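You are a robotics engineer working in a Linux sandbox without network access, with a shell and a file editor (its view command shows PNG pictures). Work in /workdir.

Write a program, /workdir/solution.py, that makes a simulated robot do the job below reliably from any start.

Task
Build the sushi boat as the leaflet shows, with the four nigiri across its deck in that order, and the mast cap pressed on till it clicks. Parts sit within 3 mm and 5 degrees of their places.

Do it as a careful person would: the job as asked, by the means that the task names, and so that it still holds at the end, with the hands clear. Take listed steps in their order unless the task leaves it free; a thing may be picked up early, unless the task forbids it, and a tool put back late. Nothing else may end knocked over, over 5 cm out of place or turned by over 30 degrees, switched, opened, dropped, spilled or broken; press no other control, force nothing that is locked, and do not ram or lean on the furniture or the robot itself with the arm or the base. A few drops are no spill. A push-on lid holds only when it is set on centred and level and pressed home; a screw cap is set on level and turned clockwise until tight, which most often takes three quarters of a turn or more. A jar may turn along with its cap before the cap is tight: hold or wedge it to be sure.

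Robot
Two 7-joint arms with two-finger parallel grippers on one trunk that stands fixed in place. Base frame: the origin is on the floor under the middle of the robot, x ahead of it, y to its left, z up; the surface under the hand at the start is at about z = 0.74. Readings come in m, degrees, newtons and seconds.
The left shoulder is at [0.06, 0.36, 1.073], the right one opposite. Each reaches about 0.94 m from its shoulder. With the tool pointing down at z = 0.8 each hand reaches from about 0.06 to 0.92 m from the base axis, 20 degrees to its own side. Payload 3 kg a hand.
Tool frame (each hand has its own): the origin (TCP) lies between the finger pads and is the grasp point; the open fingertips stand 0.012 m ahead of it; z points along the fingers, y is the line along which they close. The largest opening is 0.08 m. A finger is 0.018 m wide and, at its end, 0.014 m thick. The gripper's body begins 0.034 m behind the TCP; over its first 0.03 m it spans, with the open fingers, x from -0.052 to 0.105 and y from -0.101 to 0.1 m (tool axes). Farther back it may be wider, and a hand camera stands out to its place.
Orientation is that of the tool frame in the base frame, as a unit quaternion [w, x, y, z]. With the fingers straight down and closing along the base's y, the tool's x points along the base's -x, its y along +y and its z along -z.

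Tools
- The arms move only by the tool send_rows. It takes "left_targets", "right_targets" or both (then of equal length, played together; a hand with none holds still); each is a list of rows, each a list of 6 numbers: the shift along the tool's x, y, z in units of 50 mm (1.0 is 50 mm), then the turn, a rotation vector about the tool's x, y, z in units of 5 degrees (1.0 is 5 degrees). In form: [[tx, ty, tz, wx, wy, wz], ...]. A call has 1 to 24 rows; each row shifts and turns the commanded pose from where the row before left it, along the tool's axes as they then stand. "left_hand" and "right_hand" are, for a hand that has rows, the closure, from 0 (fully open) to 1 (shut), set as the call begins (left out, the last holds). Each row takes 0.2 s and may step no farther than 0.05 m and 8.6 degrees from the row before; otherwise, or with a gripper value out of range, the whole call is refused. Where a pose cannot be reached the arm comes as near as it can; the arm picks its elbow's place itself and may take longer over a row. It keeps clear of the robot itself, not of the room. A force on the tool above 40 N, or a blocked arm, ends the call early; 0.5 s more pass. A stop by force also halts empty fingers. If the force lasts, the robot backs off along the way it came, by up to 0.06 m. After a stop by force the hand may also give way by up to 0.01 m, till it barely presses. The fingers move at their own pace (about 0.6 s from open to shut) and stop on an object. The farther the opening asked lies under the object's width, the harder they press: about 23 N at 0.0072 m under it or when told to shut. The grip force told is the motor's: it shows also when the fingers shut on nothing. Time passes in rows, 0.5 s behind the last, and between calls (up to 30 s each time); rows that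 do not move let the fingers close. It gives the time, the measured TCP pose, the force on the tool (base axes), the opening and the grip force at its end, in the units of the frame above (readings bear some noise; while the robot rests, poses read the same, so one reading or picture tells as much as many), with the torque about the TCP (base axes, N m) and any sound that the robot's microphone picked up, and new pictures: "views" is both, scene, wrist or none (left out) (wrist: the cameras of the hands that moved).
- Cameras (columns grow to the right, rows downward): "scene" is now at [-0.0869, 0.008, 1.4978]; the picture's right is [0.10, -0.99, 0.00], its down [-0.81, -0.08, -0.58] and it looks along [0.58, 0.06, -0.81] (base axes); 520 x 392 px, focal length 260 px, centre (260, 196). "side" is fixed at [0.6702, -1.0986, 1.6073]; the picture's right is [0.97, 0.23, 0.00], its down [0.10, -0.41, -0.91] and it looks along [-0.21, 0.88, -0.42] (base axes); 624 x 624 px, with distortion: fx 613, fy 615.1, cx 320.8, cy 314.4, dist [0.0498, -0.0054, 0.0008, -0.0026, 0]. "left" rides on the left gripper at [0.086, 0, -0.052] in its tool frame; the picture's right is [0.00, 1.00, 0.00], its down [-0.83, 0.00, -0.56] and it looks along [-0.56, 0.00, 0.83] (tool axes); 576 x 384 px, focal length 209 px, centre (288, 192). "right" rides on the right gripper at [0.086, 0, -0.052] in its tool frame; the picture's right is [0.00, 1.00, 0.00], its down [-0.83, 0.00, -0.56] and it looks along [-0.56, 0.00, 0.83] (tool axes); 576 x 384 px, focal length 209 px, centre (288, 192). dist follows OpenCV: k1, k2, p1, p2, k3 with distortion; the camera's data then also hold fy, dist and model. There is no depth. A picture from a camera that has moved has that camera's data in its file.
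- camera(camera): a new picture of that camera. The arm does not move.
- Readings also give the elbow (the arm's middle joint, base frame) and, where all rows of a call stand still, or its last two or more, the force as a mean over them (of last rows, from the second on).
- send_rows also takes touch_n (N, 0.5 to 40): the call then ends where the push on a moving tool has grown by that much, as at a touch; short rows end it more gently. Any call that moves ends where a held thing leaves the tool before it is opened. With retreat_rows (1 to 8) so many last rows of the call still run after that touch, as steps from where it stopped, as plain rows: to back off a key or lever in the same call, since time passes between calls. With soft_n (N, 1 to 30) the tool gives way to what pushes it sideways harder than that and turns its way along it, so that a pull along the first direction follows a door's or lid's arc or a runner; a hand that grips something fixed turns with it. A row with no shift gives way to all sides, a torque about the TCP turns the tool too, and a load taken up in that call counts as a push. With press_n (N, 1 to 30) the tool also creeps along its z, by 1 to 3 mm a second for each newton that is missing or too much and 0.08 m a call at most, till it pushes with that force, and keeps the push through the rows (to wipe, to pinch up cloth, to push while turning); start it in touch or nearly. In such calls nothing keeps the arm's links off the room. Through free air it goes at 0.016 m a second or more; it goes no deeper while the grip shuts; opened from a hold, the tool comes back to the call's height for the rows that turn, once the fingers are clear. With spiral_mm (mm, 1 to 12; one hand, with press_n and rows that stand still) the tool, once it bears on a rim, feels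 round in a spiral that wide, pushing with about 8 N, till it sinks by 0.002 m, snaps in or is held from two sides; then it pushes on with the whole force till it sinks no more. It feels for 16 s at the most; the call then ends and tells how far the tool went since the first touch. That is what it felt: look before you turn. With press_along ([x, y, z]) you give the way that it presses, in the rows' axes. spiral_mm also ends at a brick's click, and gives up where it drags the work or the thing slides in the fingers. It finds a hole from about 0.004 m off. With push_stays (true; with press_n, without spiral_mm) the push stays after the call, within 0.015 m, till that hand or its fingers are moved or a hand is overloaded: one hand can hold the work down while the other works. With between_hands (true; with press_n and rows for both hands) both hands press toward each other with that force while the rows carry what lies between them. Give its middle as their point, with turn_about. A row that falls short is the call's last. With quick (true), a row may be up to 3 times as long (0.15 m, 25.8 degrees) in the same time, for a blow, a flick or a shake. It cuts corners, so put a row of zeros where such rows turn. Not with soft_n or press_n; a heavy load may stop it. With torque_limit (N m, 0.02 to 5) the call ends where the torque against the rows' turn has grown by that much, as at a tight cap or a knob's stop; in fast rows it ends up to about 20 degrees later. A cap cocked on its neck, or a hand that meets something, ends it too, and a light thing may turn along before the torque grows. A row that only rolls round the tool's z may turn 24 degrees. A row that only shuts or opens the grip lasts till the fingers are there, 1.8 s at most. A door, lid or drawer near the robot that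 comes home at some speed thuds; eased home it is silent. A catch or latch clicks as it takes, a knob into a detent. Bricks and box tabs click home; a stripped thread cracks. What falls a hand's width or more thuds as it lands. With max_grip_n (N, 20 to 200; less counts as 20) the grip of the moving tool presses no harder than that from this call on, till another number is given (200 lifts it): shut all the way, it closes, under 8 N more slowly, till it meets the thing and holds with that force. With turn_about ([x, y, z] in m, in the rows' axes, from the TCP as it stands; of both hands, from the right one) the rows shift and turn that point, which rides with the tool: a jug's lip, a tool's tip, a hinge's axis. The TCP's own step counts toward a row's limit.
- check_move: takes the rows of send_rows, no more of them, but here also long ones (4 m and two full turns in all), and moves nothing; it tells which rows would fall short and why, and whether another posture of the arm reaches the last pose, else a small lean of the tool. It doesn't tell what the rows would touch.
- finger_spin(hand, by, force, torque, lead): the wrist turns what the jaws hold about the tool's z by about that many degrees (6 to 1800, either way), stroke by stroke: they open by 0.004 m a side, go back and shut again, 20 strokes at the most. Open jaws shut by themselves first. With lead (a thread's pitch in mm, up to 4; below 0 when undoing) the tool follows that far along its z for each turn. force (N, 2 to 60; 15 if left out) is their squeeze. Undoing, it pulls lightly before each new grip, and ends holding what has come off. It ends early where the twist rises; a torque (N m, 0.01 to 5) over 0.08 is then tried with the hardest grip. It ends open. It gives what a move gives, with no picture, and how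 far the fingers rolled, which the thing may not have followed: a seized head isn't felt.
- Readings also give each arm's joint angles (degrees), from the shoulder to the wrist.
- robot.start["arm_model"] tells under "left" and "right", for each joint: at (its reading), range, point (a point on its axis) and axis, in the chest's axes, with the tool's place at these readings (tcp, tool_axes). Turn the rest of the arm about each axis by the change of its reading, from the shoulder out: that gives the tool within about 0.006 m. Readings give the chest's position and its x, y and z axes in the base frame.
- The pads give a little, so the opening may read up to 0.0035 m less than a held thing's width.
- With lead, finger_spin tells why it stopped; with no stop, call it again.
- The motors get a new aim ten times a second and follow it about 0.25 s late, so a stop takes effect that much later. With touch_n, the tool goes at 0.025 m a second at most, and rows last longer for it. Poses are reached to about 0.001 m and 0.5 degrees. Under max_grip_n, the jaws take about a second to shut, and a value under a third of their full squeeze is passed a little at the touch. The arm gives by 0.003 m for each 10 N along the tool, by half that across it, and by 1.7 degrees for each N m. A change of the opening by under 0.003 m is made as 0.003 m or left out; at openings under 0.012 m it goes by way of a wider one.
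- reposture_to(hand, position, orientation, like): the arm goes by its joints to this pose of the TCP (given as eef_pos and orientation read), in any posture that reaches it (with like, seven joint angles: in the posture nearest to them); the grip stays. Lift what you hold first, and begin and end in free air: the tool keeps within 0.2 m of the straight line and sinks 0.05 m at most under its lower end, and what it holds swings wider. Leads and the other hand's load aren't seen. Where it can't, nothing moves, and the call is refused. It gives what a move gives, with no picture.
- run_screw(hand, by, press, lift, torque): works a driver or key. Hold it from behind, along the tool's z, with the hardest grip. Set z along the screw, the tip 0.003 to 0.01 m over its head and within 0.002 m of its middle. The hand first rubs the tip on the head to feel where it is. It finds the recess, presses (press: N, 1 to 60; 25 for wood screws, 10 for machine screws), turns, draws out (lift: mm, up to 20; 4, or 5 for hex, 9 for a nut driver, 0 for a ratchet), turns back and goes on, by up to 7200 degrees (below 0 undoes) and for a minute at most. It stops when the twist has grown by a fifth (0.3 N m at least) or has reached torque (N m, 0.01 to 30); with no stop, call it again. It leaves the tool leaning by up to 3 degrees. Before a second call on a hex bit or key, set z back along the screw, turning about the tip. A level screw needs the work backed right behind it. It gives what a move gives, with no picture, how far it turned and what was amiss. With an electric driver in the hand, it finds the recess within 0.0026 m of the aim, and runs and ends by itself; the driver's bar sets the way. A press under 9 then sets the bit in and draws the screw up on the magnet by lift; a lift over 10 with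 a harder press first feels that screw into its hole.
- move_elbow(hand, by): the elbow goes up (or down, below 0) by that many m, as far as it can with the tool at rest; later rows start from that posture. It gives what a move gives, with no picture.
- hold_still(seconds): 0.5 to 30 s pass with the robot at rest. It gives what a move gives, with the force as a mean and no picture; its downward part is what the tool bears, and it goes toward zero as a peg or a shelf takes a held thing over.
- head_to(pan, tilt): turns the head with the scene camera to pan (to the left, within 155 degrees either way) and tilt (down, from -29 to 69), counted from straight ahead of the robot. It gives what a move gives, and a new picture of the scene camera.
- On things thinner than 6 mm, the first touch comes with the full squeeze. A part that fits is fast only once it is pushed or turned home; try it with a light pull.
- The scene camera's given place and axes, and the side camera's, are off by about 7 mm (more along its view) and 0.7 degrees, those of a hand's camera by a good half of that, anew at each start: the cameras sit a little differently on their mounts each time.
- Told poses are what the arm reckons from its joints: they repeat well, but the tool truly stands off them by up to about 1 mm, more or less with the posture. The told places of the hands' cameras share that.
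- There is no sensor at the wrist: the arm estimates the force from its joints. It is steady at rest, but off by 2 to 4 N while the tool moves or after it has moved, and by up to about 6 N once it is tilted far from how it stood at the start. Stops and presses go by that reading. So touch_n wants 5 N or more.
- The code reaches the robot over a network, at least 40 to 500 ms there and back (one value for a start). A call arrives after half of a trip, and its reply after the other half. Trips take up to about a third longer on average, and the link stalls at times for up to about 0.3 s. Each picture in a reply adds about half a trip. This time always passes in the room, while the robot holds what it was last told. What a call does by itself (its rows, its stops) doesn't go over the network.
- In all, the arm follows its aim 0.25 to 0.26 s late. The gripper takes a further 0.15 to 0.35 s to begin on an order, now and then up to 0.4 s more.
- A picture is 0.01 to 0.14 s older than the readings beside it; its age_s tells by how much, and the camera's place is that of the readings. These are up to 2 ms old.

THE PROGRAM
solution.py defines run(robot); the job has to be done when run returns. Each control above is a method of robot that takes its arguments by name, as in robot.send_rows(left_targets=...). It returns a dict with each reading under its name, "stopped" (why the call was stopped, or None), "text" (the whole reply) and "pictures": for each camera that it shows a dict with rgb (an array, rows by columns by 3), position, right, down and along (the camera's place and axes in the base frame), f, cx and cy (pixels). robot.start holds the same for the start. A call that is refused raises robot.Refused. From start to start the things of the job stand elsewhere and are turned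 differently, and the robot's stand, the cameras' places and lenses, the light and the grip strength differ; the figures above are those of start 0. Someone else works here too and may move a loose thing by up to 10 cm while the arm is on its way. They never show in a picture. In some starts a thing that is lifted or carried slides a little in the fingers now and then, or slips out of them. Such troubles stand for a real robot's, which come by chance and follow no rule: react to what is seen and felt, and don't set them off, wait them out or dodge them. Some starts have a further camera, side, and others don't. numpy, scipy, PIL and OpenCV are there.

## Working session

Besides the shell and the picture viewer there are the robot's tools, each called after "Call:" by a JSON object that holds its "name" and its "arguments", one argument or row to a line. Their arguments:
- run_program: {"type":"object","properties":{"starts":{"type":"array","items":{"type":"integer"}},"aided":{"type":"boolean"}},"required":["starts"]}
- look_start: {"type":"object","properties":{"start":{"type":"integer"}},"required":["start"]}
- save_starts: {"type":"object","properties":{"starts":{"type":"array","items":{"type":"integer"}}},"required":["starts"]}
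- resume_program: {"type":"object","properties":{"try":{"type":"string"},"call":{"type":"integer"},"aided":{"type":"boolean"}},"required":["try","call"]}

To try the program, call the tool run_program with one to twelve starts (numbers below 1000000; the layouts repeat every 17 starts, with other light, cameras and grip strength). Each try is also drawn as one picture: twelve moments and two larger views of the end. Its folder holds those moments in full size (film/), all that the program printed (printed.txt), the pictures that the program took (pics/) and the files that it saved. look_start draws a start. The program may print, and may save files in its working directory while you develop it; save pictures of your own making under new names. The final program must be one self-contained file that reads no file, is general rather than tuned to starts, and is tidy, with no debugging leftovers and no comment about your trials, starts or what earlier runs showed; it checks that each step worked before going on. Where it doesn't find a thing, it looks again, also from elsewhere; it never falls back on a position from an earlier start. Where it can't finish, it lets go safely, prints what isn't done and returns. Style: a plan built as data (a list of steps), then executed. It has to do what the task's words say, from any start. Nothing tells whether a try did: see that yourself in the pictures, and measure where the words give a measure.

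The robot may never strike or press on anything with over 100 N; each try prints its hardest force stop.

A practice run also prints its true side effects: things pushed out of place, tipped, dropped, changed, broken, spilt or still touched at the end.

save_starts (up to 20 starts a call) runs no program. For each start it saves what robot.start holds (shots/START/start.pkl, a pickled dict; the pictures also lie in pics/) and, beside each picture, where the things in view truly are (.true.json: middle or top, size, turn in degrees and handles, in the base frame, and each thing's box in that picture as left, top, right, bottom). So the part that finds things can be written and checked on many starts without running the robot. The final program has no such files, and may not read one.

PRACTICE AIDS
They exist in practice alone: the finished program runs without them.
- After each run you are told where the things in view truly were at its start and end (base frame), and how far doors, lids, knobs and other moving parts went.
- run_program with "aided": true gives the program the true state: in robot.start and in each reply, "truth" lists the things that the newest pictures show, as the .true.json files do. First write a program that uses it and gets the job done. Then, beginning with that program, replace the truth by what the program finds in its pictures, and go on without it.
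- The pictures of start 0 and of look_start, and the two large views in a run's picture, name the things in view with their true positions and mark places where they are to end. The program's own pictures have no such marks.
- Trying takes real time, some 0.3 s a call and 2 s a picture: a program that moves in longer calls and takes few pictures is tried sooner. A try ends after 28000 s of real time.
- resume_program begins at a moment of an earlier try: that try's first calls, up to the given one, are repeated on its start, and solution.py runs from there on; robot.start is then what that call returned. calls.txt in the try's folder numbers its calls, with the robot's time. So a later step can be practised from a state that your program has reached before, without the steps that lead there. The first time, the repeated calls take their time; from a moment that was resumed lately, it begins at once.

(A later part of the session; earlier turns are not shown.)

```bash
cd /workdir; cat src/g_fit.py src/h_find.py
```

```text
# ---------------------------------------------------------------- fitting poses
# A slack tells how far a pose may be off: in mm along, then in degrees about, each axis of its frame.

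FIT_UNITS = np.repeat([MM, DEG], 3)
FREE = (5, 5, 4, 8, 8, 8)
LEVEL = (8, 8, 0.5, 0.2, 0.2, 8)
FLAT = (8, 8, 0.002, 0.002, 0.002, 8)
SEATED = (2, 2, 2, 2, 2, 3)
IN_SOCKET = (1, 1, 0.3, 0.7, 0.7, 0.02)
IN_HAND = (3, 0.5, 3, 1, 5, 1)
MOUNT_SLACK = (3, 3, 7, 0.3, 0.3, 0.3)


def nudged(thing, step):
    """The thing's pose after a shift and a turn about its pivot."""
    return shift(*thing.pivot) @ from_vector(step * FIT_UNITS) @ shift(*-thing.pivot) @ thing.pose


class Trace:
    """Edge points of a thing in a picture, and how fast they move across their edges with its pose or the camera's."""

    def __init__(self, thing, view, index):
        frame, edges = view.frame(thing), thing.shape.edges
        pose = frame @ thing.pose
        points = apply(pose, edges.points[index])
        self.view, self.numbers = view, edges.numbers[index]
        self.pixels, self.normals = edge_normals(points, edges.tangents[index] @ pose[:3, :3].T, view.lens)
        slopes = pixel_slopes(points, self.normals, view.lens)
        twists = np.cross(points - apply(frame, thing.pivot), slopes)
        self.by_thing = np.c_[slopes @ frame[:3, :3], twists @ frame[:3, :3]] * FIT_UNITS
        self.by_camera = -np.c_[slopes, np.cross(points, slopes)] * FIT_UNITS

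    def match(self, reach):
        """Offsets to the edges in the picture, and how far each can be trusted."""
        offsets, contrast = find_edges(self.view.image, self.pixels, self.normals, reach)
        weights = np.minimum(1, contrast / max(0.12, 0.05 * reach)) ** 2 / (1 + (offsets / (0.3 * reach)) ** 2) ** 2
        return offsets, weights * np.where(crowded(self.pixels, self.normals, self.numbers), 0.1, 1)


def traces(thing, views, scene):
    shown = [(view, view.edges_of(thing, scene)) for view in views]
    return [Trace(thing, view, index) for view, index in shown if len(index) > 3]


def scan(thing, slack, views, scene, reach=24):
    """Moves a thing to where, within its slack, its edges meet the most contrast."""
    found, random = traces(thing, views, scene), np.random.default_rng(0)
    if not found:
        return
    keep = random.permutation(sum(len(trace.pixels) for trace in found))[:800]
    slopes = np.vstack([trace.by_thing for trace in found])[keep]
    profiles = np.vstack([contrasts(trace.view.image, trace.pixels, trace.normals, reach) for trace in found])[keep]
    profiles = profiles / (profiles + 0.15)
    profiles[:, [0, -1]] = profiles.mean()
    steps = np.zeros((1, 6))
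    for scale, blur in ((1, 3), (0.5, 2.5), (0.3, 2), (0.2, 1.5), (0.1, 1), (0.05, 1)):
        steps = np.vstack([steps, random.choice(steps, 1200) + random.normal(size=(1200, 6)) * slack * scale])
        places = np.clip(np.rint(2 * (steps @ slopes.T + reach)), 0, 4 * reach).astype(int)
        scores = gaussian_filter1d(profiles, blur, axis=1)[np.arange(len(keep)), places].mean(axis=1)
        steps = steps[np.argsort(0.002 * ((steps / slack) ** 2).sum(axis=1) - scores)[:20]]
    thing.pose = nudged(thing, steps[0])


def adjust(slacks, views, scene, reaches=(3, 3, 2, 2, 1.5, 1.5), cameras=()):
    """Moves things, each with its slack, and cameras on their mounts, till the edges fall on those in the pictures."""
    movers = [*slacks, *cameras]
    stiffness = 1 / np.ravel([*slacks.values()] + [MOUNT_SLACK] * len(cameras)) ** 2.0
    moved = np.zeros((len(movers), 6))
    for number, reach in enumerate(reaches):
        if number % 4 == 0:
            shown = {(thing, view): view.edges_of(thing, scene) for thing in slacks for view in views}
        matrix, pull = np.diag(stiffness), -stiffness * moved.ravel()
        for (thing, view), index in shown.items():
            if len(index) > 3:
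                trace = Trace(thing, view, index)
                offsets, weights = trace.match(reach)
                slopes = np.zeros((len(index), len(movers), 6))
                slopes[:, movers.index(thing)] = trace.by_thing
                if view.camera in cameras:
                    slopes[:, movers.index(view.camera)] = trace.by_camera
                slopes = slopes.reshape(len(index), -1)
                matrix += slopes.T @ (slopes * weights[:, None])
                pull += slopes.T @ (weights * offsets)
        steps = np.linalg.solve(matrix, pull).reshape(-1, 6)
        moved += steps
        for mover, step in zip(movers, steps):
            if mover in slacks:
                mover.pose = nudged(mover, step)
            else:
                mover.mount = mover.mount @ from_vector(step * FIT_UNITS)


def edge_support(thing, views, scene):
    """The share of the thing's edge points in view that lie on an edge of the picture."""
    hits = [trace.match(3)[1] > 0.08 for trace in traces(thing, views, scene)]
    return np.concatenate(hits).mean() if hits else 0


def fit(thing, slack, views, scene):
    """Fits a thing to the edges in the pictures and gives the support that it finds there."""
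    scan(thing, slack, views, scene)
    adjust({thing: slack}, views, scene)
    return edge_support(thing, views, scene)


# ---------------------------------------------------------------- finding things

WORK_AREA = np.array([(0.22, -0.7), (0.86, 0.7)])
LEVELS = TABLE + np.array([0, 12, 26, HULL_TOP - 12, HULL_TOP]) * MM
merit_of = itemgetter(1)


class Search:
    """Tries poses of a thing against the colours in some pictures."""

    def __init__(self, thing, views, scene):
        self.thing, self.shape, self.views, self.scene = thing, thing.shape, views, scene
        self.random = np.random.default_rng(0)
        skin, probes = self.shape.skin, self.shape.probes
        self.points, self.normals = skin.points[probes], skin.normals[probes]
        materials, self.layers = np.unique(skin.colours[probes], return_inverse=True)
        self.maps = [view.evidence(materials, scene) for view in views]

    def scores(self, poses):
        """For each pose: the evidence for it, and the most that these pictures could give."""
        total, most = np.zeros((2, len(poses)))
        points, normals = self.points.T.astype(np.float32), self.normals.T.astype(np.float32)
        for view, maps in zip(self.views, self.maps):
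            local = view.frame(self.thing) @ poses
            middles = self.middles(local)
            near = view.lens.covers(middles + [0, 0, 2 * self.shape.radius], 0)
            local = local[near].astype(np.float32)
            x, y, z = (local[:, :3, :3] @ points + local[:, :3, 3:]).transpose(1, 0, 2)
            scale = np.float32(view.lens.focal) / np.maximum(z, 0.01)
            columns, rows = (np.clip(value * scale + np.float32(centre + 0.5), 0, int(size - 1)).astype(np.int32)
                             for value, centre, size in zip((x, y), view.lens.centre, view.lens.size))
            facing = -((local[:, None, :3, 3] @ local[:, :3, :3])[:, 0] @ normals + (points * normals).sum(axis=0))
            weights, values = np.maximum(facing, 0), maps[self.layers, rows, columns]
            share = 1 / np.linalg.norm(middles[near], axis=1) / len(self.layers)
            total[near] += share * (weights * (values + 0.2 * (values != 0))).sum(axis=1)
            most[near] += share * (weights * (values != 0)).sum(axis=1)
        return total, most

    def middles(self, poses):
        return poses[:, :3, :3] @ self.shape.middle + poses[:, :3, 3]

    def possible(self, poses):
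        """Those of the poses that are in the work area and not inside another thing."""
        middles = self.middles(poses)
        free = ((middles[:, :2] > WORK_AREA[0]) & (middles[:, :2] < WORK_AREA[1] + self.shape.radius / 2)).all(axis=1)
        points = self.points[:15] @ poses[:, :3, :3].transpose(0, 2, 1) + poses[:, None, :3, 3]
        for other in self.scene:
            back = inverse(other.pose)
            free &= ~other.shape.contains(apply(back, middles), 3 * MM)
            free[free] = other.shape.contains(apply(back, points[free]), -3 * MM).sum(axis=1) < 4
        return poses[free]

    def guesses(self, layer, lifts, count):
        """Poses that put some point of one material on the line of sight through a pixel of its colour."""
        rays, chances = [], []
        for view, maps in zip(self.views, self.maps):
            labels = cv2.connectedComponents((cv2.blur(maps[layer], (3, 3)) > 0.3).astype(np.uint8))[1]
            rows, columns = np.nonzero(labels)
            chances.append(np.minimum(1, (100 / np.bincount(labels.ravel())[labels[rows, columns]]) ** 0.5))
            sights = np.c_[(np.c_[columns, rows] - view.lens.centre) / view.lens.focal, np.ones(len(rows))]
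            rays.append(np.c_[np.tile(view.pose[:3, 3], (len(rows), 1)), sights @ view.pose[:3, :3].T])
        rays, chances = np.vstack(rays), np.concatenate(chances)
        if not len(rays):
            return np.zeros((0, 4, 4))
        rays = self.random.choice(rays, 8 * count, p=chances / chances.sum())
        resting = [raised(rest, TABLE + lift * MM - self.shape.lowest(rest))
                   for rest in self.thing.rests or [np.eye(4)] for lift in lifts]
        poses = self.random.choice(resting, len(rays))
        spins = Rotation.from_rotvec(np.outer(self.random.uniform(0, 2 * np.pi, len(rays)), UP))
        poses[:, :3, :3] = spins.as_matrix() @ poses[:, :3, :3]
        points = self.random.choice(self.points[self.layers == layer], len(rays))
        points = (poses[:, :3, :3] @ points[..., None])[..., 0] + poses[:, :3, 3]
        reach = (points[:, 2] - rays[:, 2]) / np.minimum(rays[:, 5], -0.01)
        poses[:, :3, 3] += rays[:, :3] + reach[:, None] * rays[:, 3:] - points
        return self.possible(poses)[:count]

    def varied(self, poses, steps):
        """The poses, each shifted and turned about the shape's middle by its step."""
        result = poses.copy()
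        result[:, :3, :3] = Rotation.from_rotvec(steps[:, 3:]).as_matrix() @ poses[:, :3, :3]
        result[:, :3, 3] += self.middles(poses) + steps[:, :3] - self.middles(result)
        return result

    def climb(self, poses, slack, rounds, brood=32):
        """Moves each pose, again and again, to the mean of the best among others near it."""
        spread = np.tile(slack * FIT_UNITS, (len(poses), 1))
        for _ in range(rounds):
            steps = self.random.normal(size=(len(poses), brood, 6)) * spread[:, None]
            scores = self.scores(self.varied(np.repeat(poses, brood, axis=0), steps.reshape(-1, 6)))[0]
            best = np.take_along_axis(steps, np.argsort(-scores.reshape(-1, brood, 1), axis=1)[:, :6], axis=1)
            poses = self.varied(poses, best.mean(axis=1))
            spread = 0.55 * spread + 0.42 * np.sqrt((best ** 2).mean(axis=1))
        return poses

    def distinct(self, poses, count, distance, angle):
        """The best of the poses, without those that are near a better one."""
        poses, chosen = poses[np.argsort(-self.scores(poses)[0])], []
        while len(poses) and len(chosen) < count:
            chosen.append(poses[0])
            twins = (poses[0] @ self.thing.spins)[:, :3, :3].reshape(-1, 9)
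            cosines = ((poses[:, :3, :3].reshape(-1, 9) @ twins.T).max(axis=1) - 1) / 2
            distances = np.linalg.norm(self.middles(poses) - self.middles(poses[:1]), axis=1)
            poses = poses[(distances > distance) | (cosines < np.cos(angle * DEG))]
        return np.reshape(chosen, (-1, 4, 4))

    def alternatives(self, pose):
        """Poses that are easily mistaken for this one: slid along the thing's length, or turned end for end."""
        offsets = np.linspace(-0.5, 0.5, 41) * self.shape.radius
        offset = offsets[self.scores(pose @ np.array([shift(x) for x in offsets]))[0].argmax()]
        poses = [pose @ shift(offset)] if abs(offset) > 8 * MM else []
        if self.thing.folds == 1:
            poses.append(pose @ turn('z', 180))
        if self.thing.folds > 4:
            poses.append(self.varied(pose[None], np.array([[0, 0, 0, 0, 0, np.pi]]))[0])
        return poses

    def candidates(self, lifts, effort):
        radius = self.shape.radius
        step = max(4, radius / MM / 12)
        slack = np.array([step, step, 3, 8, 8, 15] if self.thing.rests else [step, step, 0, 0, 0, 8])
        counts = 10 * effort * np.bincount(self.layers)
        poses = np.vstack([self.guesses(layer, lifts, count) for layer, count in enumerate(counts)])
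        poses = self.distinct(poses, 24 * effort, radius / 2, 30)
        for rounds, count, scale in ((5, 6 * effort, 1), (14, 4 * effort, 0.6)):
            if len(poses):
                poses = self.distinct(self.possible(self.climb(poses, slack * scale, rounds)), count, radius / 4, 20)
        return list(poses)

    def judge(self, pose):
        """The pose fitted to the edges, and how well colours and edges bear it out (0 if they don't)."""
        trial = self.thing.at(pose)
        support = fit_resting(trial, self.views, self.scene)
        (total,), (most,) = self.scores(trial.pose[None])
        DBG.append((trial.name, trial.pose, total, most, support))
        return trial.pose, total * support ** 2 * (most > 0.15 and total > 0.15 * most and support > trial.sharpness)


def levelled(thing):
    """The thing's pose set flat on the surface that it seems to rest on."""
    ups = np.vstack([(rest @ thing.spins)[:, 2, :3] for rest in thing.rests or [np.eye(4)]]) @ thing.pose[:3, :3].T
    up = ups[ups[:, 2].argmax()]
    axis = np.cross(up, UP)
    pose = nudged(thing, np.r_[0, 0, 0, unit(axis) * np.arctan2(np.linalg.norm(axis), up[2]) / DEG])
    lifts = LEVELS - thing.shape.lowest(pose)
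    return raised(pose, lifts[np.abs(lifts).argmin()])


def fit_resting(thing, views, scene):
    """Fits a thing to the edges in the pictures, as lying flat unless leaning suits them better; gives the support."""
    fits = []
    for pose, slack, credit in [(levelled(thing), LEVEL, 1), (thing.pose, FREE, 0.92)][:2 if thing.rests else 1]:
        trial = thing.at(pose)
        fits.append((credit * fit(trial, slack, views, scene), trial.pose))
    support, thing.pose = max(fits, key=lambda pair: pair[0])
    return support


def find(thing, views, scene, lifts=(0,)):
    """The pose at which both the colours and the edges show the thing, or None; lifts are heights (mm) to try."""
    search = Search(thing, views, scene)
    for effort in (2, 6):
        poses = search.candidates(lifts, effort) + ([] if thing.pose is None else [thing.pose])
        best = max(map(search.judge, poses), key=merit_of, default=(None, 0))
        if merit_of(best):
            for _ in range(2):
                best = max([best, *map(search.judge, search.alternatives(best[0]))], key=merit_of)
            return best[0]
    return None
```

```bash
cd /workdir; cat src/j_arm.py src/k_kit.py src/l_scene.py src/m_plan.py
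```

```text
# ---------------------------------------------------------------- moving an arm

ROW_UNITS = np.repeat([0.05, 5 * DEG], 3)
FULLY_OPEN = 0.08


def camera_pose(picture):
    return from_axes(picture['position'], [picture['right'], picture['down'], picture['along']])


class Arm:
    def __init__(self, robot, side):
        self.robot, self.side, self.reading = robot, side, robot.start
        start = robot.start
        self.chain = Chain(start['arm_model'][side], from_axes(start['chest position'], start['chest axes']))
        picture = start['pictures'][side]
        self.camera = Camera(Lens(picture), inverse(self.pose) @ camera_pose(picture))
        self.outward = 1 if side == 'left' else -1
        self.home = shift(0.38, 0.5 * self.outward, 1.08) @ POINT_DOWN
        self.aim, self.load, self.sounds = self.pose, None, ''

    def read(self, name):
        return self.reading[f'{self.side}_{name}']

    @property
    def pose(self):
        pose = shift(*self.read('eef_pos'))
        pose[:3, :3] = Rotation.from_quat(np.roll(self.read('orientation'), -1)).as_matrix()
        return pose

    @property
    def joints(self):
        return np.array(self.read('joint angles')) * DEG

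    @property
    def opening(self):
        return self.read('finger_gap')

    @property
    def gripping(self):
        return self.opening > 3 * MM and self.read('finger_force') > 0.7

    def take_picture(self, reply=None):
        picture = (reply or self.robot.camera(camera=self.side))['pictures'][self.side]
        return View(self.camera, picture['rgb'], camera_pose(picture) @ inverse(self.camera.nominal), self.opening)

    def send(self, rows, **options):
        """Plays the rows and tells why they were stopped, if they were."""
        for first in range(0, len(rows), 24):
            self.reading = self.robot.send_rows(**{f'{self.side}_targets': rows[first:first + 24]}, **options)
            self.sounds += str(self.reading.get('heard') or '')
            if self.reading['stopped']:
                break
        return self.reading['stopped']

    def move(self, goal, stride=0.03, touch=None, rest=2):
        """Goes in a straight line. Tells whether it got there: with touch (N) it ends at a touch instead."""
        poses = line(self.aim, goal, stride, 6)
        rows = [(to_vector(inverse(a) @ b) / ROW_UNITS).tolist() for a, b in zip(poses, poses[1:])]
        stopped = self.send(rows + [[0.0] * 6] * rest, **({'touch_n': touch} if touch else {}))
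        if stopped and 'as much as was asked' in stopped:
            fine = line(self.aim, goal, 0.2 * MM, 6)
            self.aim = min(fine, key=lambda pose: np.linalg.norm((pose - self.pose)[:3, 3]))
            return False
        self.aim = self.pose if stopped else goal
        if stopped:
            raise Setback(stopped)
        return True

    def settle(self, goal):
        """Goes to a pose in free air, and takes out what friction in the joints leaves of the way."""
        self.move(goal)
        for _ in range(3):
            distance, angle = apart(self.pose, goal)
            if distance > 5 * MM or angle > 3:
                self.aim = self.pose
                raise Setback('the arm fell short')
            if distance < 0.3 * MM and angle < 0.17:
                break
            self.move(self.aim @ inverse(self.pose) @ goal, rest=1)

    def set_fingers(self, opening):
        closure = float(np.clip(1 - opening / FULLY_OPEN, 0, 1))
        if self.send([[0.0] * 6] * 4, **{f'{self.side}_hand': closure}):
            self.aim = self.pose

    def press(self, force, rows=10):
        """Pushes along the fingers with this force (N)."""
        start = self.aim
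        self.send([[0.0] * 6] * rows, press_n=force)
        sunk = (inverse(start) @ self.pose)[2, 3] + 0.55 * MM * abs(self.read('contact_force')[2])
        self.aim = start @ shift(z=sunk)

    def clearance(self, pose, obstacles, opening=None, margin=3):
        hand = hand_shape(round((self.opening if opening is None else opening) / MM), margin)
        return hand.clearance(pose, obstacles)

    def links_clear(self, joints, obstacles):
        """Whether the forearm and the wrist keep off the table and the obstacles in all these postures."""
        tools, points, _ = self.chain.forward(joints)
        elbow, wrist, knuckle = points[:, 3], points[:, 4], tools[:, :3, 3] - 0.21 * tools[:, :3, 2]
        for centres, radius in ((wrist, 0.105), (np.vstack([(elbow + wrist) / 2, (elbow + 3 * wrist) / 4, knuckle]), 0.08)):
            bottom = centres[:, 2].min() - radius
            if bottom < TABLE or (cKDTree(centres).query(obstacles[obstacles[:, 2] > bottom][::3])[0] < radius).any():
                return False
        return True

    def passes(self, poses, obstacles, margin):
        """Whether the hand and its load keep the margin from the obstacles at all these poses."""
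        return all(self.clearance(pose, obstacles) > margin and
                   (not self.load or self.load.shape.clearance(pose @ self.load.pose, obstacles) > margin)
                   for pose in poses)

    def legs(self, start, end, depth=3):
        """Postures to pass on the way between two, so that the tool stays near the straight line."""
        path = np.linspace(start, end, 13)
        tools = self.chain.forward(path)[0]
        straight = np.linspace(tools[0, :3, 3], tools[-1, :3, 3], 13)
        stray = tools[:, :3, 3] - straight
        if depth and (stray[:, 2].min() < -0.015 or np.abs(stray).max() > 0.08):
            middle, reached = self.chain.solve((shift(*-stray[6]) @ tools[6])[None], path[6:7], relax=0, rounds=15)
            if reached[0]:
                return self.legs(start, middle[0], depth - 1) + self.legs(middle[0], end, depth - 1)
        return [end]

    def can_step(self, goal, obstacles):
        """Whether the goal is close by, with a straight way to it that is free."""
        distance, angle = apart(self.aim, goal)
        if distance > 0.13 or angle > 25:
            return False
        posture, reached = self.chain.solve(goal[None], [self.joints], relax=0, rounds=15)
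        return (reached[0] and self.links_clear(posture, obstacles)
                and self.passes(line(self.aim, goal, 0.008, 4)[1:], obstacles, 0.005))

    def can_reach(self, goal, obstacles):
        return self.can_step(goal, obstacles) or any(self.routes(goal, obstacles))

    def routes(self, goal, obstacles):
        """Free ways to the goal, the lowest first: each is a pose to rise to and the postures to swing through."""
        posture, strain = self.chain.postures([goal])
        lowest = min(self.aim[2, 3], goal[2, 3])
        for level in np.arange(lowest, max(lowest, 1.15) + 0.01, 0.025) if np.isfinite(strain[0]) else []:
            risen, over = (raised(pose, max(0, level - pose[2, 3])) for pose in (self.aim, goal))
            if not self.passes([risen, over], obstacles, 0.015):
                continue
            ends, reached = self.chain.solve(np.array([risen, over]), [self.joints, posture[0]], relax=0, rounds=15)
            if not reached.all():
                continue
            postures = self.legs(*ends)
            path = np.vstack([np.linspace(a, b, 2 + int(np.abs(b - a).max() / (2.5 * DEG)))
                              for a, b in zip([ends[0]] + postures, postures)])
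            upright = line(self.aim, risen, 0.01, 6)[1:] + line(goal, over, 0.01, 6)
            if (self.passes(self.chain.forward(path)[0], obstacles, 0.015) and self.links_clear(path, obstacles)
                    and self.passes(upright, obstacles, 0)):
                yield risen, postures

    def swing(self, posture):
        pose = self.chain.forward(posture)[0][0]
        orientation = np.roll(Rotation.from_matrix(pose[:3, :3]).as_quat(), 1)
        self.reading = self.robot.reposture_to(hand=self.side, position=pose[:3, 3].tolist(),
                                               orientation=orientation.tolist(), like=(posture / DEG).tolist())
        self.aim = self.pose if self.reading['stopped'] else pose
        if self.reading['stopped']:
            raise Setback(self.reading['stopped'])

    def travel(self, goal, obstacles):
        """Rises as far as it must, swings over to the goal and comes down to it."""
        if self.can_step(goal, obstacles):
            return self.move(goal)
        for _ in range(3):
            risen, postures = next(self.routes(goal, obstacles), (None, None))
            if postures is None:
                break
            if risen[2, 3] > self.aim[2, 3] + MM:
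                self.move(risen, rest=0)
            try:
                for posture in postures:
                    self.swing(posture)
            except self.robot.Refused:
                self.move(raised(self.aim, 0.04), rest=0)
                continue
            return self.move(goal)
        raise Setback('found no free way')


# ---------------------------------------------------------------- the kit

NIGIRI = ('tuna', 'omelette', 'prawn', 'mackerel')
RAILINGS = ('railing', 'other railing')
SAIL_ON_STAND = shift(-8 * MM, 45 * MM, 26 * MM)
MAST_IN_STAND = shift(30 * MM, -40 * MM, 4 * MM)


@dataclass(eq=False)
class Grip:
    """The tool's pose in the frame of a thing, and the thing's width between the fingers."""
    pose: np.ndarray
    width: float
    cost: float = 0
    final: bool = True  # good for building the thing in, not just for moving it


def grips(point, width, leans=(0,), yaw=0, short=0, twist=0, cost=0, final=True):
    """Grips on a point (mm): from above but for a lean to either side, twisted, and stopping short by some mm."""
    above = shift(*np.multiply(point, MM)) @ turn('z', yaw)
    return [Grip(above @ turn('y', lean) @ POINT_DOWN @ turn('z', twist) @ shift(z=-short * MM), width * MM, cost, final)
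            for lean in sorted({*leans, *np.negative(leans)})]


def railing_grips():
    places = ((0, 22, 0), (0, 28, 1), (-35, 24, 2), (35, 24, 2), (-72, 30, 2), (72, 30, 2))
    return [grip for x, z, cost in places for grip in grips((x, 0, z), 12, (0, 15, 30), cost=cost, final=abs(x) < 50)]


def roof_grips():
    return (grips((0, 0, 13.3), 54) + grips((0, 0, 15), 54, [15], cost=4)
            + grips((-14, 0, 13.3), 54, cost=2) + grips((14, 0, 13.3), 54, cost=2))


def nigiri_grips():
    ends, sides = (0, 0, 16.3), (0, 0, 21)
    return (grips(ends, 59.6, (0, 10, 20), short=1) + grips(ends, 59.6, (0, 10, 20, 30), short=9, cost=1.5)
            + grips(ends, 59.6, (35, 45, 55), short=5, cost=2) + grips(ends, 59.6, (45, 55, 65, 75, 90), short=8, final=False)
            + grips(sides, 26.4, (0, 20, 40), yaw=90, final=False)
            + grips(sides, 26.4, (0, 20, 40), yaw=90, short=7, cost=1, final=False))


def cap_grips():
    middle = (0, 0, 14)
    choices = grips(middle, 18.4, (0, 75, 90, 105), short=4.5) + grips(middle, 18.4, (45, 60, 120), short=6.5, cost=1)
    for twist, z in itertools.product((-60, -30, 0, 30, 60, 90), (9, 14, 19)):
        choices += grips((0, 0, z), 27 if twist else 18.4, (60, 75, 90, 105, 120), short=6.5, twist=twist,
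                         cost=1 + abs(twist) / 30 + abs(z - 14) / 5, final=False)
    return choices


def make_things():
    upright, on_side = np.eye(4), turn('y', 90)
    things = [
        Thing('hull', hull_shape()),
        Thing('leaflet', leaflet_shape()),
        Thing('slate', slate_shape(), folds=2),
        Thing('stand', stand_shape()),
        Thing('deck', deck_shape(), folds=2, rests=[upright],
              grips=grips((100.3, 0, 26), 7.8, yaw=90) + grips((100.3, 0, 26), 7.8, yaw=-90)),
        *(Thing(name, railing_shape(), folds=2, rests=[upright], grips=railing_grips()) for name in RAILINGS),
        Thing('cabin', cabin_shape(), folds=4, rests=[upright], grips=grips((0, 0, 27), 44, (0, 15, 30))),
        Thing('roof', roof_shape(), folds=4, rests=[upright], grips=roof_grips()),
        *(Thing(name, nigiri_shape(name), folds=2, rests=[upright, on_side], grips=nigiri_grips(), soft=True)
          for name in NIGIRI),
        Thing('mast', mast_shape(), folds=4, grips=grips((0, 0, 158), 8, (0, 15))),
        Thing('sail', sail_shape(), folds=2, grips=grips((0, 0, 83), 14, (0, 15))),
        Thing('cap', cap_shape(), folds=72, rests=[turn('y', 85), upright], grips=cap_grips(), sharpness=0.17),
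    ]
    return {thing.name: thing for thing in things}


# ---------------------------------------------------------------- what stands where

class Scene:
    def __init__(self):
        self.things = make_things()
        self.built = []
        self.ground = None

    def __getitem__(self, name):
        return self.things[name]

    def known(self, *without):
        return [thing for thing in self.things.values() if thing.pose is not None and thing not in without]

    def obstacles(self, *without):
        clouds = [apply(thing.pose, thing.shape.skin.points) for thing in self.known(*without) if not thing.held]
        return np.vstack([np.zeros((0, 3)), *clouds])

    def relocate(self, thing, pose):
        """Gives a thing a new pose; what is built on the hull goes with the hull."""
        for part in self.built if thing is self['hull'] else []:
            part.pose = pose @ inverse(thing.pose) @ part.pose
        thing.pose = pose

    def mark_ground(self):
        """The table is known to lie between the things that stand on it."""
        self.ground = ConvexHull(self.obstacles()[:, :2]).equations

    def on_ground(self, points):
        return (points[:, :2] @ self.ground[:, :2].T + self.ground[:, 2]).max(axis=1) < -0.01

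    def free_spots(self, thing, near):
        """Open places on the table, the best first."""
        grid = np.mgrid[0.3:0.72:0.015, -0.5:0.5:0.015].reshape(2, -1).T
        grid = grid[self.on_ground(grid)]
        room = cKDTree(self.obstacles(thing)[:, :2]).query(grid)[0]
        merit = np.minimum(room, 0.12) - 0.1 * np.linalg.norm(grid - near[:2], axis=1)
        spots = []
        for spot in grid[np.argsort(-merit)]:
            if all(np.linalg.norm(spot - other) > 0.09 for other in spots):
                spots.append(spot)
        return spots[:5]

    def parking_poses(self, thing, rest, spot):
        """Poses, all lying like rest, in which a thing can be left at a spot."""
        obstacles = self.obstacles(thing)
        for yaw in range(0, 360 if tilt_of(rest) else 180, 45):
            pose = shift(*spot) @ turn('z', yaw) @ rest
            pose = raised(pose, TABLE - thing.shape.lowest(pose))
            crowded_in = thing.shape.contains(apply(inverse(pose), obstacles), 0.015).any()
            if not crowded_in and self.on_ground(apply(pose, thing.shape.corners)).all():
                yield pose


# ---------------------------------------------------------------- choosing grips
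# A room is the gap beside each finger and the margin round the hand (mm), and the cost of working that tightly.

ROOMS_TO_TAKE = ((9, 8, 0), (6, 4, 1), (3, 2, 3))
ROOMS_TO_LEAVE = ((4, 5, 0), (3, 2, 1.5))
RISES = np.array([0, 8, 16, 26, 40, 60, 80]) * MM
cost_of = attrgetter('cost')


@dataclass
class Hold:
    """A way for an arm to have its fingers round a thing that is at this pose."""
    grip: Grip
    pose: np.ndarray
    opening: float
    cost: float
    arm: Arm = None

    @property
    def tool(self):
        return self.pose @ self.grip.pose


def clear_holds(thing, pose, choices, obstacles, rooms):
    """The holds to which the hand can come straight down without touching anything else."""
    obstacles = obstacles[np.linalg.norm(obstacles - pose[:3, 3], axis=1) < 0.32]
    for grip in choices:
        spun = pose @ thing.spins
        rolls, downs = np.abs(spun[:, 2, :3] @ grip.pose[:3, 1]), -spun[:, 2, :3] @ grip.pose[:3, 2]
        for k in np.flatnonzero((rolls < min(rolls.min() + 0.04, 0.7)) & (downs > -0.35)):
            for gap, margin, cost in rooms:
                hold = Hold(grip, spun[k], min(grip.width + 2 * gap * MM, FULLY_OPEN),
                            grip.cost + cost + 5 * (1 - max(downs[k], 0.5)))
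                hand = hand_shape(round(hold.opening / MM), margin)
                if all(hand.clearance(raised(hold.tool, rise), obstacles, MM) > 0 for rise in RISES):
                    yield hold
                    break


def holds(thing, pose, choices, arms, obstacles, rooms):
    """The clear holds that the arms can reach, the cheapest first."""
    clear, result = list(clear_holds(thing, pose, choices, obstacles, rooms)), []
    for arm in arms if clear else []:
        postures, strain = arm.chain.postures([hold.tool for hold in clear])
        strain = (strain + arm.chain.postures([raised(hold.tool, RISES[-1]) for hold in clear])[1]) / 3
        strain += [20 * max(0, -arm.outward * hold.tool[1, 3] - 0.15) for hold in clear]
        result += [replace(hold, arm=arm, cost=hold.cost + extra) for hold, posture, extra in zip(clear, postures, strain)
                   if np.isfinite(extra) and arm.links_clear(posture, obstacles)]
    return sorted(result, key=cost_of)


def best_pair(takes, leaves):
    """The cheapest way to take a thing and leave it with one arm and one grip: its cost and the two holds."""
    pairs = [(take.cost + leave.cost, take, leave) for take in takes for leave in leaves
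             if take.arm is leave.arm and take.grip is leave.grip]
    return min(pairs, key=itemgetter(0), default=(np.inf, None, None))


def best_grips(found):
    return list(dict.fromkeys(hold.grip for hold in found))[:24]


def tipped(thing, pose):
    """The pose, and those from which the thing still falls back into it, each with its cost."""
    for angle in (0, -12, 12, -22, 22) if thing.soft else (0,):
        leaning = pose @ turn('y', angle)
        yield raised(leaning, TABLE - thing.shape.lowest(leaning)), abs(angle) / 4


def detour(scene, thing, rest, takes, leaves):
    """The cheapest way to park a thing, lying like rest, where it can be taken as one of the leaves needs it."""
    obstacles, options = scene.obstacles(thing), []
    first, second = ({hold.arm for hold in found} for found in (takes, leaves))
    for spot in scene.free_spots(thing, takes[0].tool[:3, 3]) if takes else []:
        for pose in scene.parking_poses(thing, rest, spot):
            again = holds(thing, pose, best_grips(leaves), second, obstacles, ROOMS_TO_TAKE)
            onward = best_pair(again, leaves)[0] if leaves else 0
            for leaning, extra in tipped(thing, pose) if np.isfinite(onward) else []:
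                cost, take, leave = best_pair(takes, holds(thing, leaning, best_grips(takes), first, obstacles, ROOMS_TO_LEAVE))
                if take:
                    options.append((cost + extra + onward + 4, take, leave))
        if options:
            break
    return min(options, key=itemgetter(0), default=(np.inf, None, None))


def choose(scene, thing, goal, arms, direct=True):
    """The holds by which to take a thing and to leave it: at its goal if that is easy, else parked on the way."""
    obstacles = scene.obstacles(thing)
    takes = holds(thing, thing.pose, thing.grips, arms, obstacles, ROOMS_TO_TAKE)
    leaves = holds(thing, goal, [grip for grip in thing.grips if grip.final], arms, obstacles, ROOMS_TO_LEAVE)
    options = [best_pair(takes, leaves if direct else [])]
    if thing.rests and leaves and options[0][0] > leaves[0].cost + 7:
        options.append(detour(scene, thing, thing.rests[0], takes, leaves))
    if thing.rests and not any(take for _, take, _ in options):
        options.append(detour(scene, thing, thing.rests[-1], takes, []))
    return min(options, key=itemgetter(0))
```

```bash
cd /workdir; cat src/n_job.py
```

```text
# ---------------------------------------------------------------- doing the job

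SURVEY = [(0.48, 0.33, 0), (0.53, 0.42, -90), (0.62, 0.33, 180), (0.56, 0.02, 180), (0.55, 0.02, 0), (0.53, 0.25, 90)]
FIRST_FOUND = ('slate', 'deck', *RAILINGS, 'roof', 'cabin')


@dataclass
class Step:
    action: Callable
    part: str = 'parts'
    seat: tuple = (0, 0, 0)  # mm, in the frame of the base
    depth: float = 0         # mm that the part slides in or on
    push: float = 0          # N
    base: str = 'hull'

    def __str__(self):
        return f'{self.action.__name__} {self.part}'.replace('_', ' ')


class Builder:
    def __init__(self, robot):
        self.robot, self.scene = robot, Scene()
        self.arms = [Arm(robot, side) for side in ('left', 'right')]

    def goal(self, step):
        return self.scene[step.base].pose @ shift(*np.multiply(step.seat, MM))

    # ---- moving and looking

    def withdraw(self, arm):
        if apart(arm.aim, arm.home)[0] > 0.02:
            arm.travel(arm.home, self.scene.obstacles())

    def go(self, arm, goal):
        for other in self.arms:
            if other is not arm:
                self.withdraw(other)
        arm.travel(goal, self.scene.obstacles())

    def look_near(self, arm, tool, height):
        """Two pictures: one from a little to the side, then one from this height (m) above a pose of the tool."""
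        aside, above = tool[:3, 1], raised(tool, height)
        ahead, views = unit(np.cross(aside, UP)), []
        for offset in (50 * ahead + 35 * aside + 20 * UP, 50 * ahead - 35 * aside + 20 * UP, 45 * aside + 30 * UP,
                       -45 * aside + 30 * UP):
            if arm.can_reach(shift(*offset * MM) @ above, self.scene.obstacles()):
                self.go(arm, shift(*offset * MM) @ above)
                views.append(arm.take_picture())
                break
        self.go(arm, above)
        return views + [arm.take_picture()]

    def look_over(self, arm, stations, distance=0.36):
        """Pictures from high up; a station is a place on the table and a bearing to look along."""
        views = []
        for x, y, bearing in stations:
            pose = arm.camera.viewpoint(np.array([x, y, TABLE]), distance, bearing, 70)
            if arm.can_reach(pose, self.scene.obstacles()):
                self.go(arm, pose)
                views.append(arm.take_picture())
        return views

    def look_everywhere(self, arms, distance=0.36):
        return [view for arm in arms for view in self.look_over(
            arm, [(x, arm.outward * y, arm.outward * bearing) for x, y, bearing in SURVEY], distance)]

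    def spot(self, thing, views, lifts=(0, 12)):
        """Looks for a thing in these pictures, and tells whether it is there."""
        others = self.scene.known(thing, *(self.scene.built if thing.name == 'hull' else []))
        pose = find(thing, views, others, lifts if thing.rests or len(lifts) == 1 else [0])
        if pose is not None:
            self.scene.relocate(thing, pose)
        return pose is not None

    def search(self, thing, arm, near):
        """Finds a thing that isn't where it was thought to be: round that place first, then everywhere."""
        lifts = (0, 12, HULL_TOP)
        arm.move(raised(arm.aim, max(0, 0.95 - arm.aim[2, 3])))
        views = self.look_over(arm, [(*near[:2], bearing) for bearing in (0, 90, -90, 180)])
        if not self.spot(thing, views, lifts):
            views += self.look_everywhere([arm] if arm.load else self.arms)
            if not self.spot(thing, views, lifts):
                raise Setback(f'cannot find the {thing.name}')

    def survey(self, step):
        """Finds everything, and from the same pictures how the cameras sit on the hands."""
        scene, views = self.scene, [arm.take_picture(self.robot.start) for arm in self.arms]

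        def must_spot(name, lifts=(0, 12)):
            for distance in (0.42, 0.33, None):
                if self.spot(scene[name], views, lifts):
                    return
                if distance:
                    views.extend(self.look_everywhere(self.arms, distance))
            raise Setback(f'cannot find the {name}')

        def calibrate(names, reaches):
            for name in names:
                scene[name].pose = levelled(scene[name])
            adjust({scene[name]: FLAT for name in names}, views, scene.known(), reaches, [arm.camera for arm in self.arms])

        views += self.look_everywhere(self.arms)
        must_spot('hull')
        calibrate(['hull'], (14, 12, 12, 10, 10, 8, 8, 6, 6, 4, 4, 3, 3, 2))
        for name in ('leaflet', *FIRST_FOUND):
            must_spot(name)
        calibrate(['hull', *FIRST_FOUND], (8, 8, 6, 6, 5, 5, 4, 4, 3, 3, 2, 2, 1.5, 1.5))
        for name in NIGIRI:
            must_spot(name)
        must_spot('sail', [SAIL_ON_STAND[2, 3] / MM])
        stands = [scene['stand'].at(pose @ inverse(SAIL_ON_STAND)) for pose in scene['sail'].pose @ scene['sail'].spins]
        scene['stand'].pose = max(stands, key=lambda stand: fit(stand, LEVEL, views, scene.known())).pose
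        scene['mast'].pose, scene['sail'].pose = scene['stand'].pose @ [MAST_IN_STAND, SAIL_ON_STAND]
        must_spot('cap')
        scene.mark_ground()

    def refit(self, thing, slack, views):
        """Corrects the pose of a thing if these pictures show it near there, and tells whether they do."""
        trial = thing.at(thing.pose)
        shown = fit(trial, slack, views, self.scene.known()) > thing.sharpness
        if shown:
            self.scene.relocate(thing, trial.pose)
        return shown

    def refit_hull(self, arm, views):
        hull = self.scene['hull']
        self.scene.relocate(hull, levelled(hull))
        if not self.refit(hull, LEVEL, views):
            self.search(hull, arm, hull.middle)
            raise Setback('the hull was not where it had been')

    def refit_base(self, arm, step, views):
        self.refit_hull(arm, views)
        if step.base == 'mast':
            self.refit(self.scene['mast'], IN_SOCKET, views)

    def refit_load(self, arm, view):
        if not arm.gripping:
            raise Setback(f'the {arm.load.name} slipped out')
        self.refit(arm.load, IN_HAND, [view])

    # ---- taking and leaving

    def approach(self, thing, hold):
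        """Goes above a thing and looks again. Gives the hold as it is now, or None if that one won't do any more."""
        arm, before = hold.arm, thing.middle
        arm.set_fingers(FULLY_OPEN)
        views = self.look_near(arm, hold.tool, 0.05)
        if not (self.spot(thing, views, (0, 12, HULL_TOP)) if thing.rests else self.refit(thing, SEATED, views)):
            self.search(thing, arm, before)
            return None
        again = holds(thing, thing.pose, [hold.grip], [arm], self.scene.obstacles(thing), ROOMS_TO_TAKE)
        return next((new for new in again if np.less(apart(new.tool, hold.tool), (0.02, 20)).all()), None)

    def grasp(self, thing, hold):
        arm, width = hold.arm, hold.grip.width
        arm.set_fingers(hold.opening)
        arm.settle(raised(hold.tool, 0.04))
        if not arm.move(hold.tool, 0.005, touch=7) and apart(arm.pose, hold.tool)[0] > 2 * MM:
            raise Setback(f'a finger met something at the {thing.name}')
        arm.set_fingers(width - 2.2 * MM if thing.soft else 0)
        if thing.soft and not arm.gripping:
            arm.set_fingers(width - 5.2 * MM)
        if not (arm.gripping and 0.5 * width < arm.opening < width + 5 * MM):
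            arm.set_fingers(hold.opening)
            raise Setback(f'missed the {thing.name}')
        arm.load, thing.held, thing.pose = thing, True, inverse(hold.grip.pose)
        arm.move(raised(arm.aim, 0.015 if thing.rests else 0.04), 0.005)
        self.refit_load(arm, arm.take_picture())

    def release(self, arm, opening):
        """Opens the fingers where they are, and rises till they are clear."""
        thing, arm.load = arm.load, None
        thing.pose, thing.held = arm.pose @ thing.pose, False
        arm.set_fingers(opening)
        arm.move(raised(arm.aim, 0.045), 0.01)

    def held_holds(self, arm, pose):
        """The ways to bring what the arm holds, as it now sits in the fingers, to a pose."""
        grip = Grip(inverse(arm.load.pose), arm.opening + 1.5 * MM)
        return holds(arm.load, pose, [grip], [arm], self.scene.obstacles(), ROOMS_TO_LEAVE)

    def park(self, arm, planned=None):
        """Sets what the arm holds down on an open part of the table."""
        thing, scene = arm.load, self.scene
        found = self.held_holds(arm, planned) if planned is not None else []
        for rest, spot in itertools.product(thing.rests, scene.free_spots(thing, arm.aim[:3, 3])):
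            found = found or [replace(hold, cost=hold.cost + extra) for pose in scene.parking_poses(thing, rest, spot)
                              for leaning, extra in tipped(thing, pose) for hold in self.held_holds(arm, leaning)]
        if not found:
            raise Setback(f'found no place to set the {thing.name} down')
        hold = min(found, key=cost_of)
        self.go(arm, raised(hold.tool, 0.02))
        self.refit_load(arm, arm.take_picture())
        arm.move(raised(hold.pose, 0.5 * MM) @ inverse(thing.pose), 0.003, touch=6)
        self.release(arm, hold.opening + 6 * MM)
        thing.pose = levelled(thing)

    def insert(self, arm, step):
        """Brings the held part over its seat, lines it up by the pictures and pushes it home."""
        thing = arm.load
        found = self.held_holds(arm, self.goal(step))
        if not found:
            return self.park(arm)
        spin = inverse(self.goal(step)) @ found[0].pose

        def tool(height):
            return self.goal(step) @ spin @ shift(z=height * MM) @ inverse(thing.pose)

        views = self.look_near(arm, tool(step.depth), 0.025)
        for height in (step.depth + 12, step.depth + 4):
            self.refit_load(arm, views[-1])
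            self.refit_base(arm, step, views)
            arm.settle(tool(height))
            views.append(arm.take_picture())
        self.refit_load(arm, views[-1])
        self.refit_base(arm, step, views)
        arm.settle(tool(step.depth + 3))
        for _ in range(2):
            arm.move(arm.aim @ inverse(arm.pose) @ tool(-0.3 * step.push), 0.002, touch=step.push or None)
            self.refit_load(arm, arm.take_picture())
            proud = (inverse(self.goal(step)) @ arm.pose @ thing.pose)[2, 3]
            if proud < 1.5 * MM:
                return self.release(arm, found[0].opening)
        arm.move(raised(arm.aim, step.depth * MM + 0.01 - proud), 0.005)
        raise Setback(f'the {thing.name} did not go home')

    def in_place(self, step, arm, views):
        """Whether the pictures show the part on its seat; if they don't, it counts as loose again."""
        scene, thing = self.scene, self.scene[step.part]
        self.refit_base(arm, step, views)
        goal = self.goal(step)
        thing.pose = goal
        shown = self.refit(thing, SEATED, views)
        distance = np.linalg.norm(thing.middle - apply(goal, thing.shape.middle))
        angle = min(apart(thing.pose @ spin, goal)[1] for spin in thing.spins)
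        good = shown and distance < 2.3 * MM and (angle < 4 or thing.folds > 4)
        scene.built = [part for part in scene.built if part is not thing] + [thing] * bool(good)
        thing.pose = goal if good else thing.pose
        return good

    def recover(self):
        """Backs off after a setback, and finds what has fallen from the fingers."""
        for arm in self.arms:
            fallen = arm.load if arm.load and not arm.gripping else None
            if fallen:
                place = apply(arm.pose, fallen.middle)
                arm.load, fallen.held, fallen.pose = None, False, None
                self.search(fallen, arm, place)
            elif arm.aim[2, 3] < 1.0:
                arm.move(raised(arm.aim, 0.03), 0.01, touch=10)

    def persist(self, attempt, tries=8):
        """Repeats an attempt till it succeeds."""
        trouble = None
        for _ in range(tries):
            try:
                if trouble:
                    self.recover()
                trouble = None
                if attempt():
                    return
            except Setback as setback:
                trouble = setback
                print('Setback:', setback)
        raise Setback(trouble or 'too many tries')

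    def carry(self, step, direct=True):
        """Takes a part to its seat, or to an open place on the way. Tells whether it got where it was meant to."""
        scene, thing = self.scene, self.scene[step.part]
        arm, parking = next((arm for arm in self.arms if arm.load), None), None
        if not arm:
            if thing.pose is None:
                self.search(thing, self.arms[0], scene['hull'].middle)
            _, take, leave = choose(scene, thing, self.goal(step), self.arms, direct)
            if not take:
                raise Setback(f'found no way to grip the {thing.name}')
            take = self.approach(thing, take)
            if not take:
                return False
            self.grasp(thing, take)
            arm, parking = take.arm, leave.pose if apart(leave.pose, self.goal(step))[0] > MM else None
        if parking is not None or not direct:
            self.park(arm, parking)
            return not direct
        self.insert(arm, step)
        if arm.load or np.linalg.norm((thing.pose - self.goal(step))[:3, 3]) > 0.02:
            return False
        return self.in_place(step, arm, self.look_near(arm, arm.aim, 0.01))

    def shut_in(self, step):
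        """The later steps whose parts would be hard to get at once this step is done."""
        scene, part = self.scene, self.scene[step.part]
        seated = apply(self.goal(step), part.shape.skin.points)
        for later in PLAN[PLAN.index(step) + 1:]:
            thing = scene.things.get(later.part)
            if later.action is step.action and thing.rests and cKDTree(seated).query(thing.middle)[0] < 0.2:
                now, then = (holds(thing, thing.pose, thing.grips, self.arms, obstacles, ROOMS_TO_TAKE)
                             for obstacles in (scene.obstacles(thing), np.vstack([scene.obstacles(thing, part), seated])))
                if now and (not then or then[0].cost > now[0].cost + 4):
                    yield later

    # ---- the steps

    def build_in(self, step):
        for later in self.shut_in(step):
            self.persist(lambda: self.carry(later, direct=False))
        self.persist(lambda: self.carry(step))

    def press_home(self, step):
        """Presses on the cap's tip with the shut fingers, harder and harder, till it clicks."""
        cap = self.scene[step.part]
        on_tip = grips((0, 0, cap.shape.high[2] / MM + 12), 0)

        def attempt():
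            found = holds(cap, self.goal(step), on_tip, self.arms, self.scene.obstacles(cap), ROOMS_TO_LEAVE)
            if not found:
                raise Setback('found no way to press the cap')
            arm = found[0].arm
            seat = inverse(self.goal(step)) @ found[0].tool
            self.refit_base(arm, step, self.look_near(arm, found[0].tool, 0.025))
            arm.set_fingers(0)
            arm.settle(raised(self.goal(step) @ seat, 0.006))
            arm.move(raised(arm.aim, -0.007), 0.002, touch=6)
            for force in np.arange(12, step.push + 1, 6):
                if not self.clicked:
                    arm.press(float(force))
            arm.move(raised(self.goal(step) @ seat, 0.04), 0.01)
            return self.clicked

        self.persist(lambda: self.clicked or attempt(), tries=3)

    @property
    def clicked(self):
        return any('snap' in arm.sounds for arm in self.arms)

    def let_go(self):
        for arm in self.arms:
            self.withdraw(arm)


PLAN = [
    Step(Builder.survey),
    Step(Builder.build_in, 'deck', (0, 0, -12), depth=12, push=12),
    Step(Builder.build_in, RAILINGS[0], (0, PIN_Y, 0), depth=10, push=14),
    Step(Builder.build_in, RAILINGS[1], (0, -PIN_Y, 0), depth=10, push=14),
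    Step(Builder.build_in, 'cabin', (PEG, 0, 0), depth=10, push=12),
    Step(Builder.build_in, 'roof', (PEG, 0, 38), depth=8, push=10),
    *(Step(Builder.build_in, name, (x, 0, 0)) for name, x in zip(NIGIRI, (-69, -23, 23, 69))),
    Step(Builder.build_in, 'mast', (SOCKET, 0, -12), depth=26, push=12),
    Step(Builder.build_in, 'sail', (0, 0, 80), depth=101, push=10, base='mast'),
    Step(Builder.build_in, 'cap', (0, 0, 173), depth=8, push=6, base='mast'),
    Step(Builder.press_home, 'cap', (0, 0, 173), push=36, base='mast'),
]


def run(robot):
    builder = Builder(robot)
    for number, step in enumerate(PLAN):
        try:
            step.action(builder, step)
        except Setback as setback:
            print(f'Stopped: {setback}. Not done:', ', '.join(map(str, PLAN[number:])))
            break
    builder.let_go()
```

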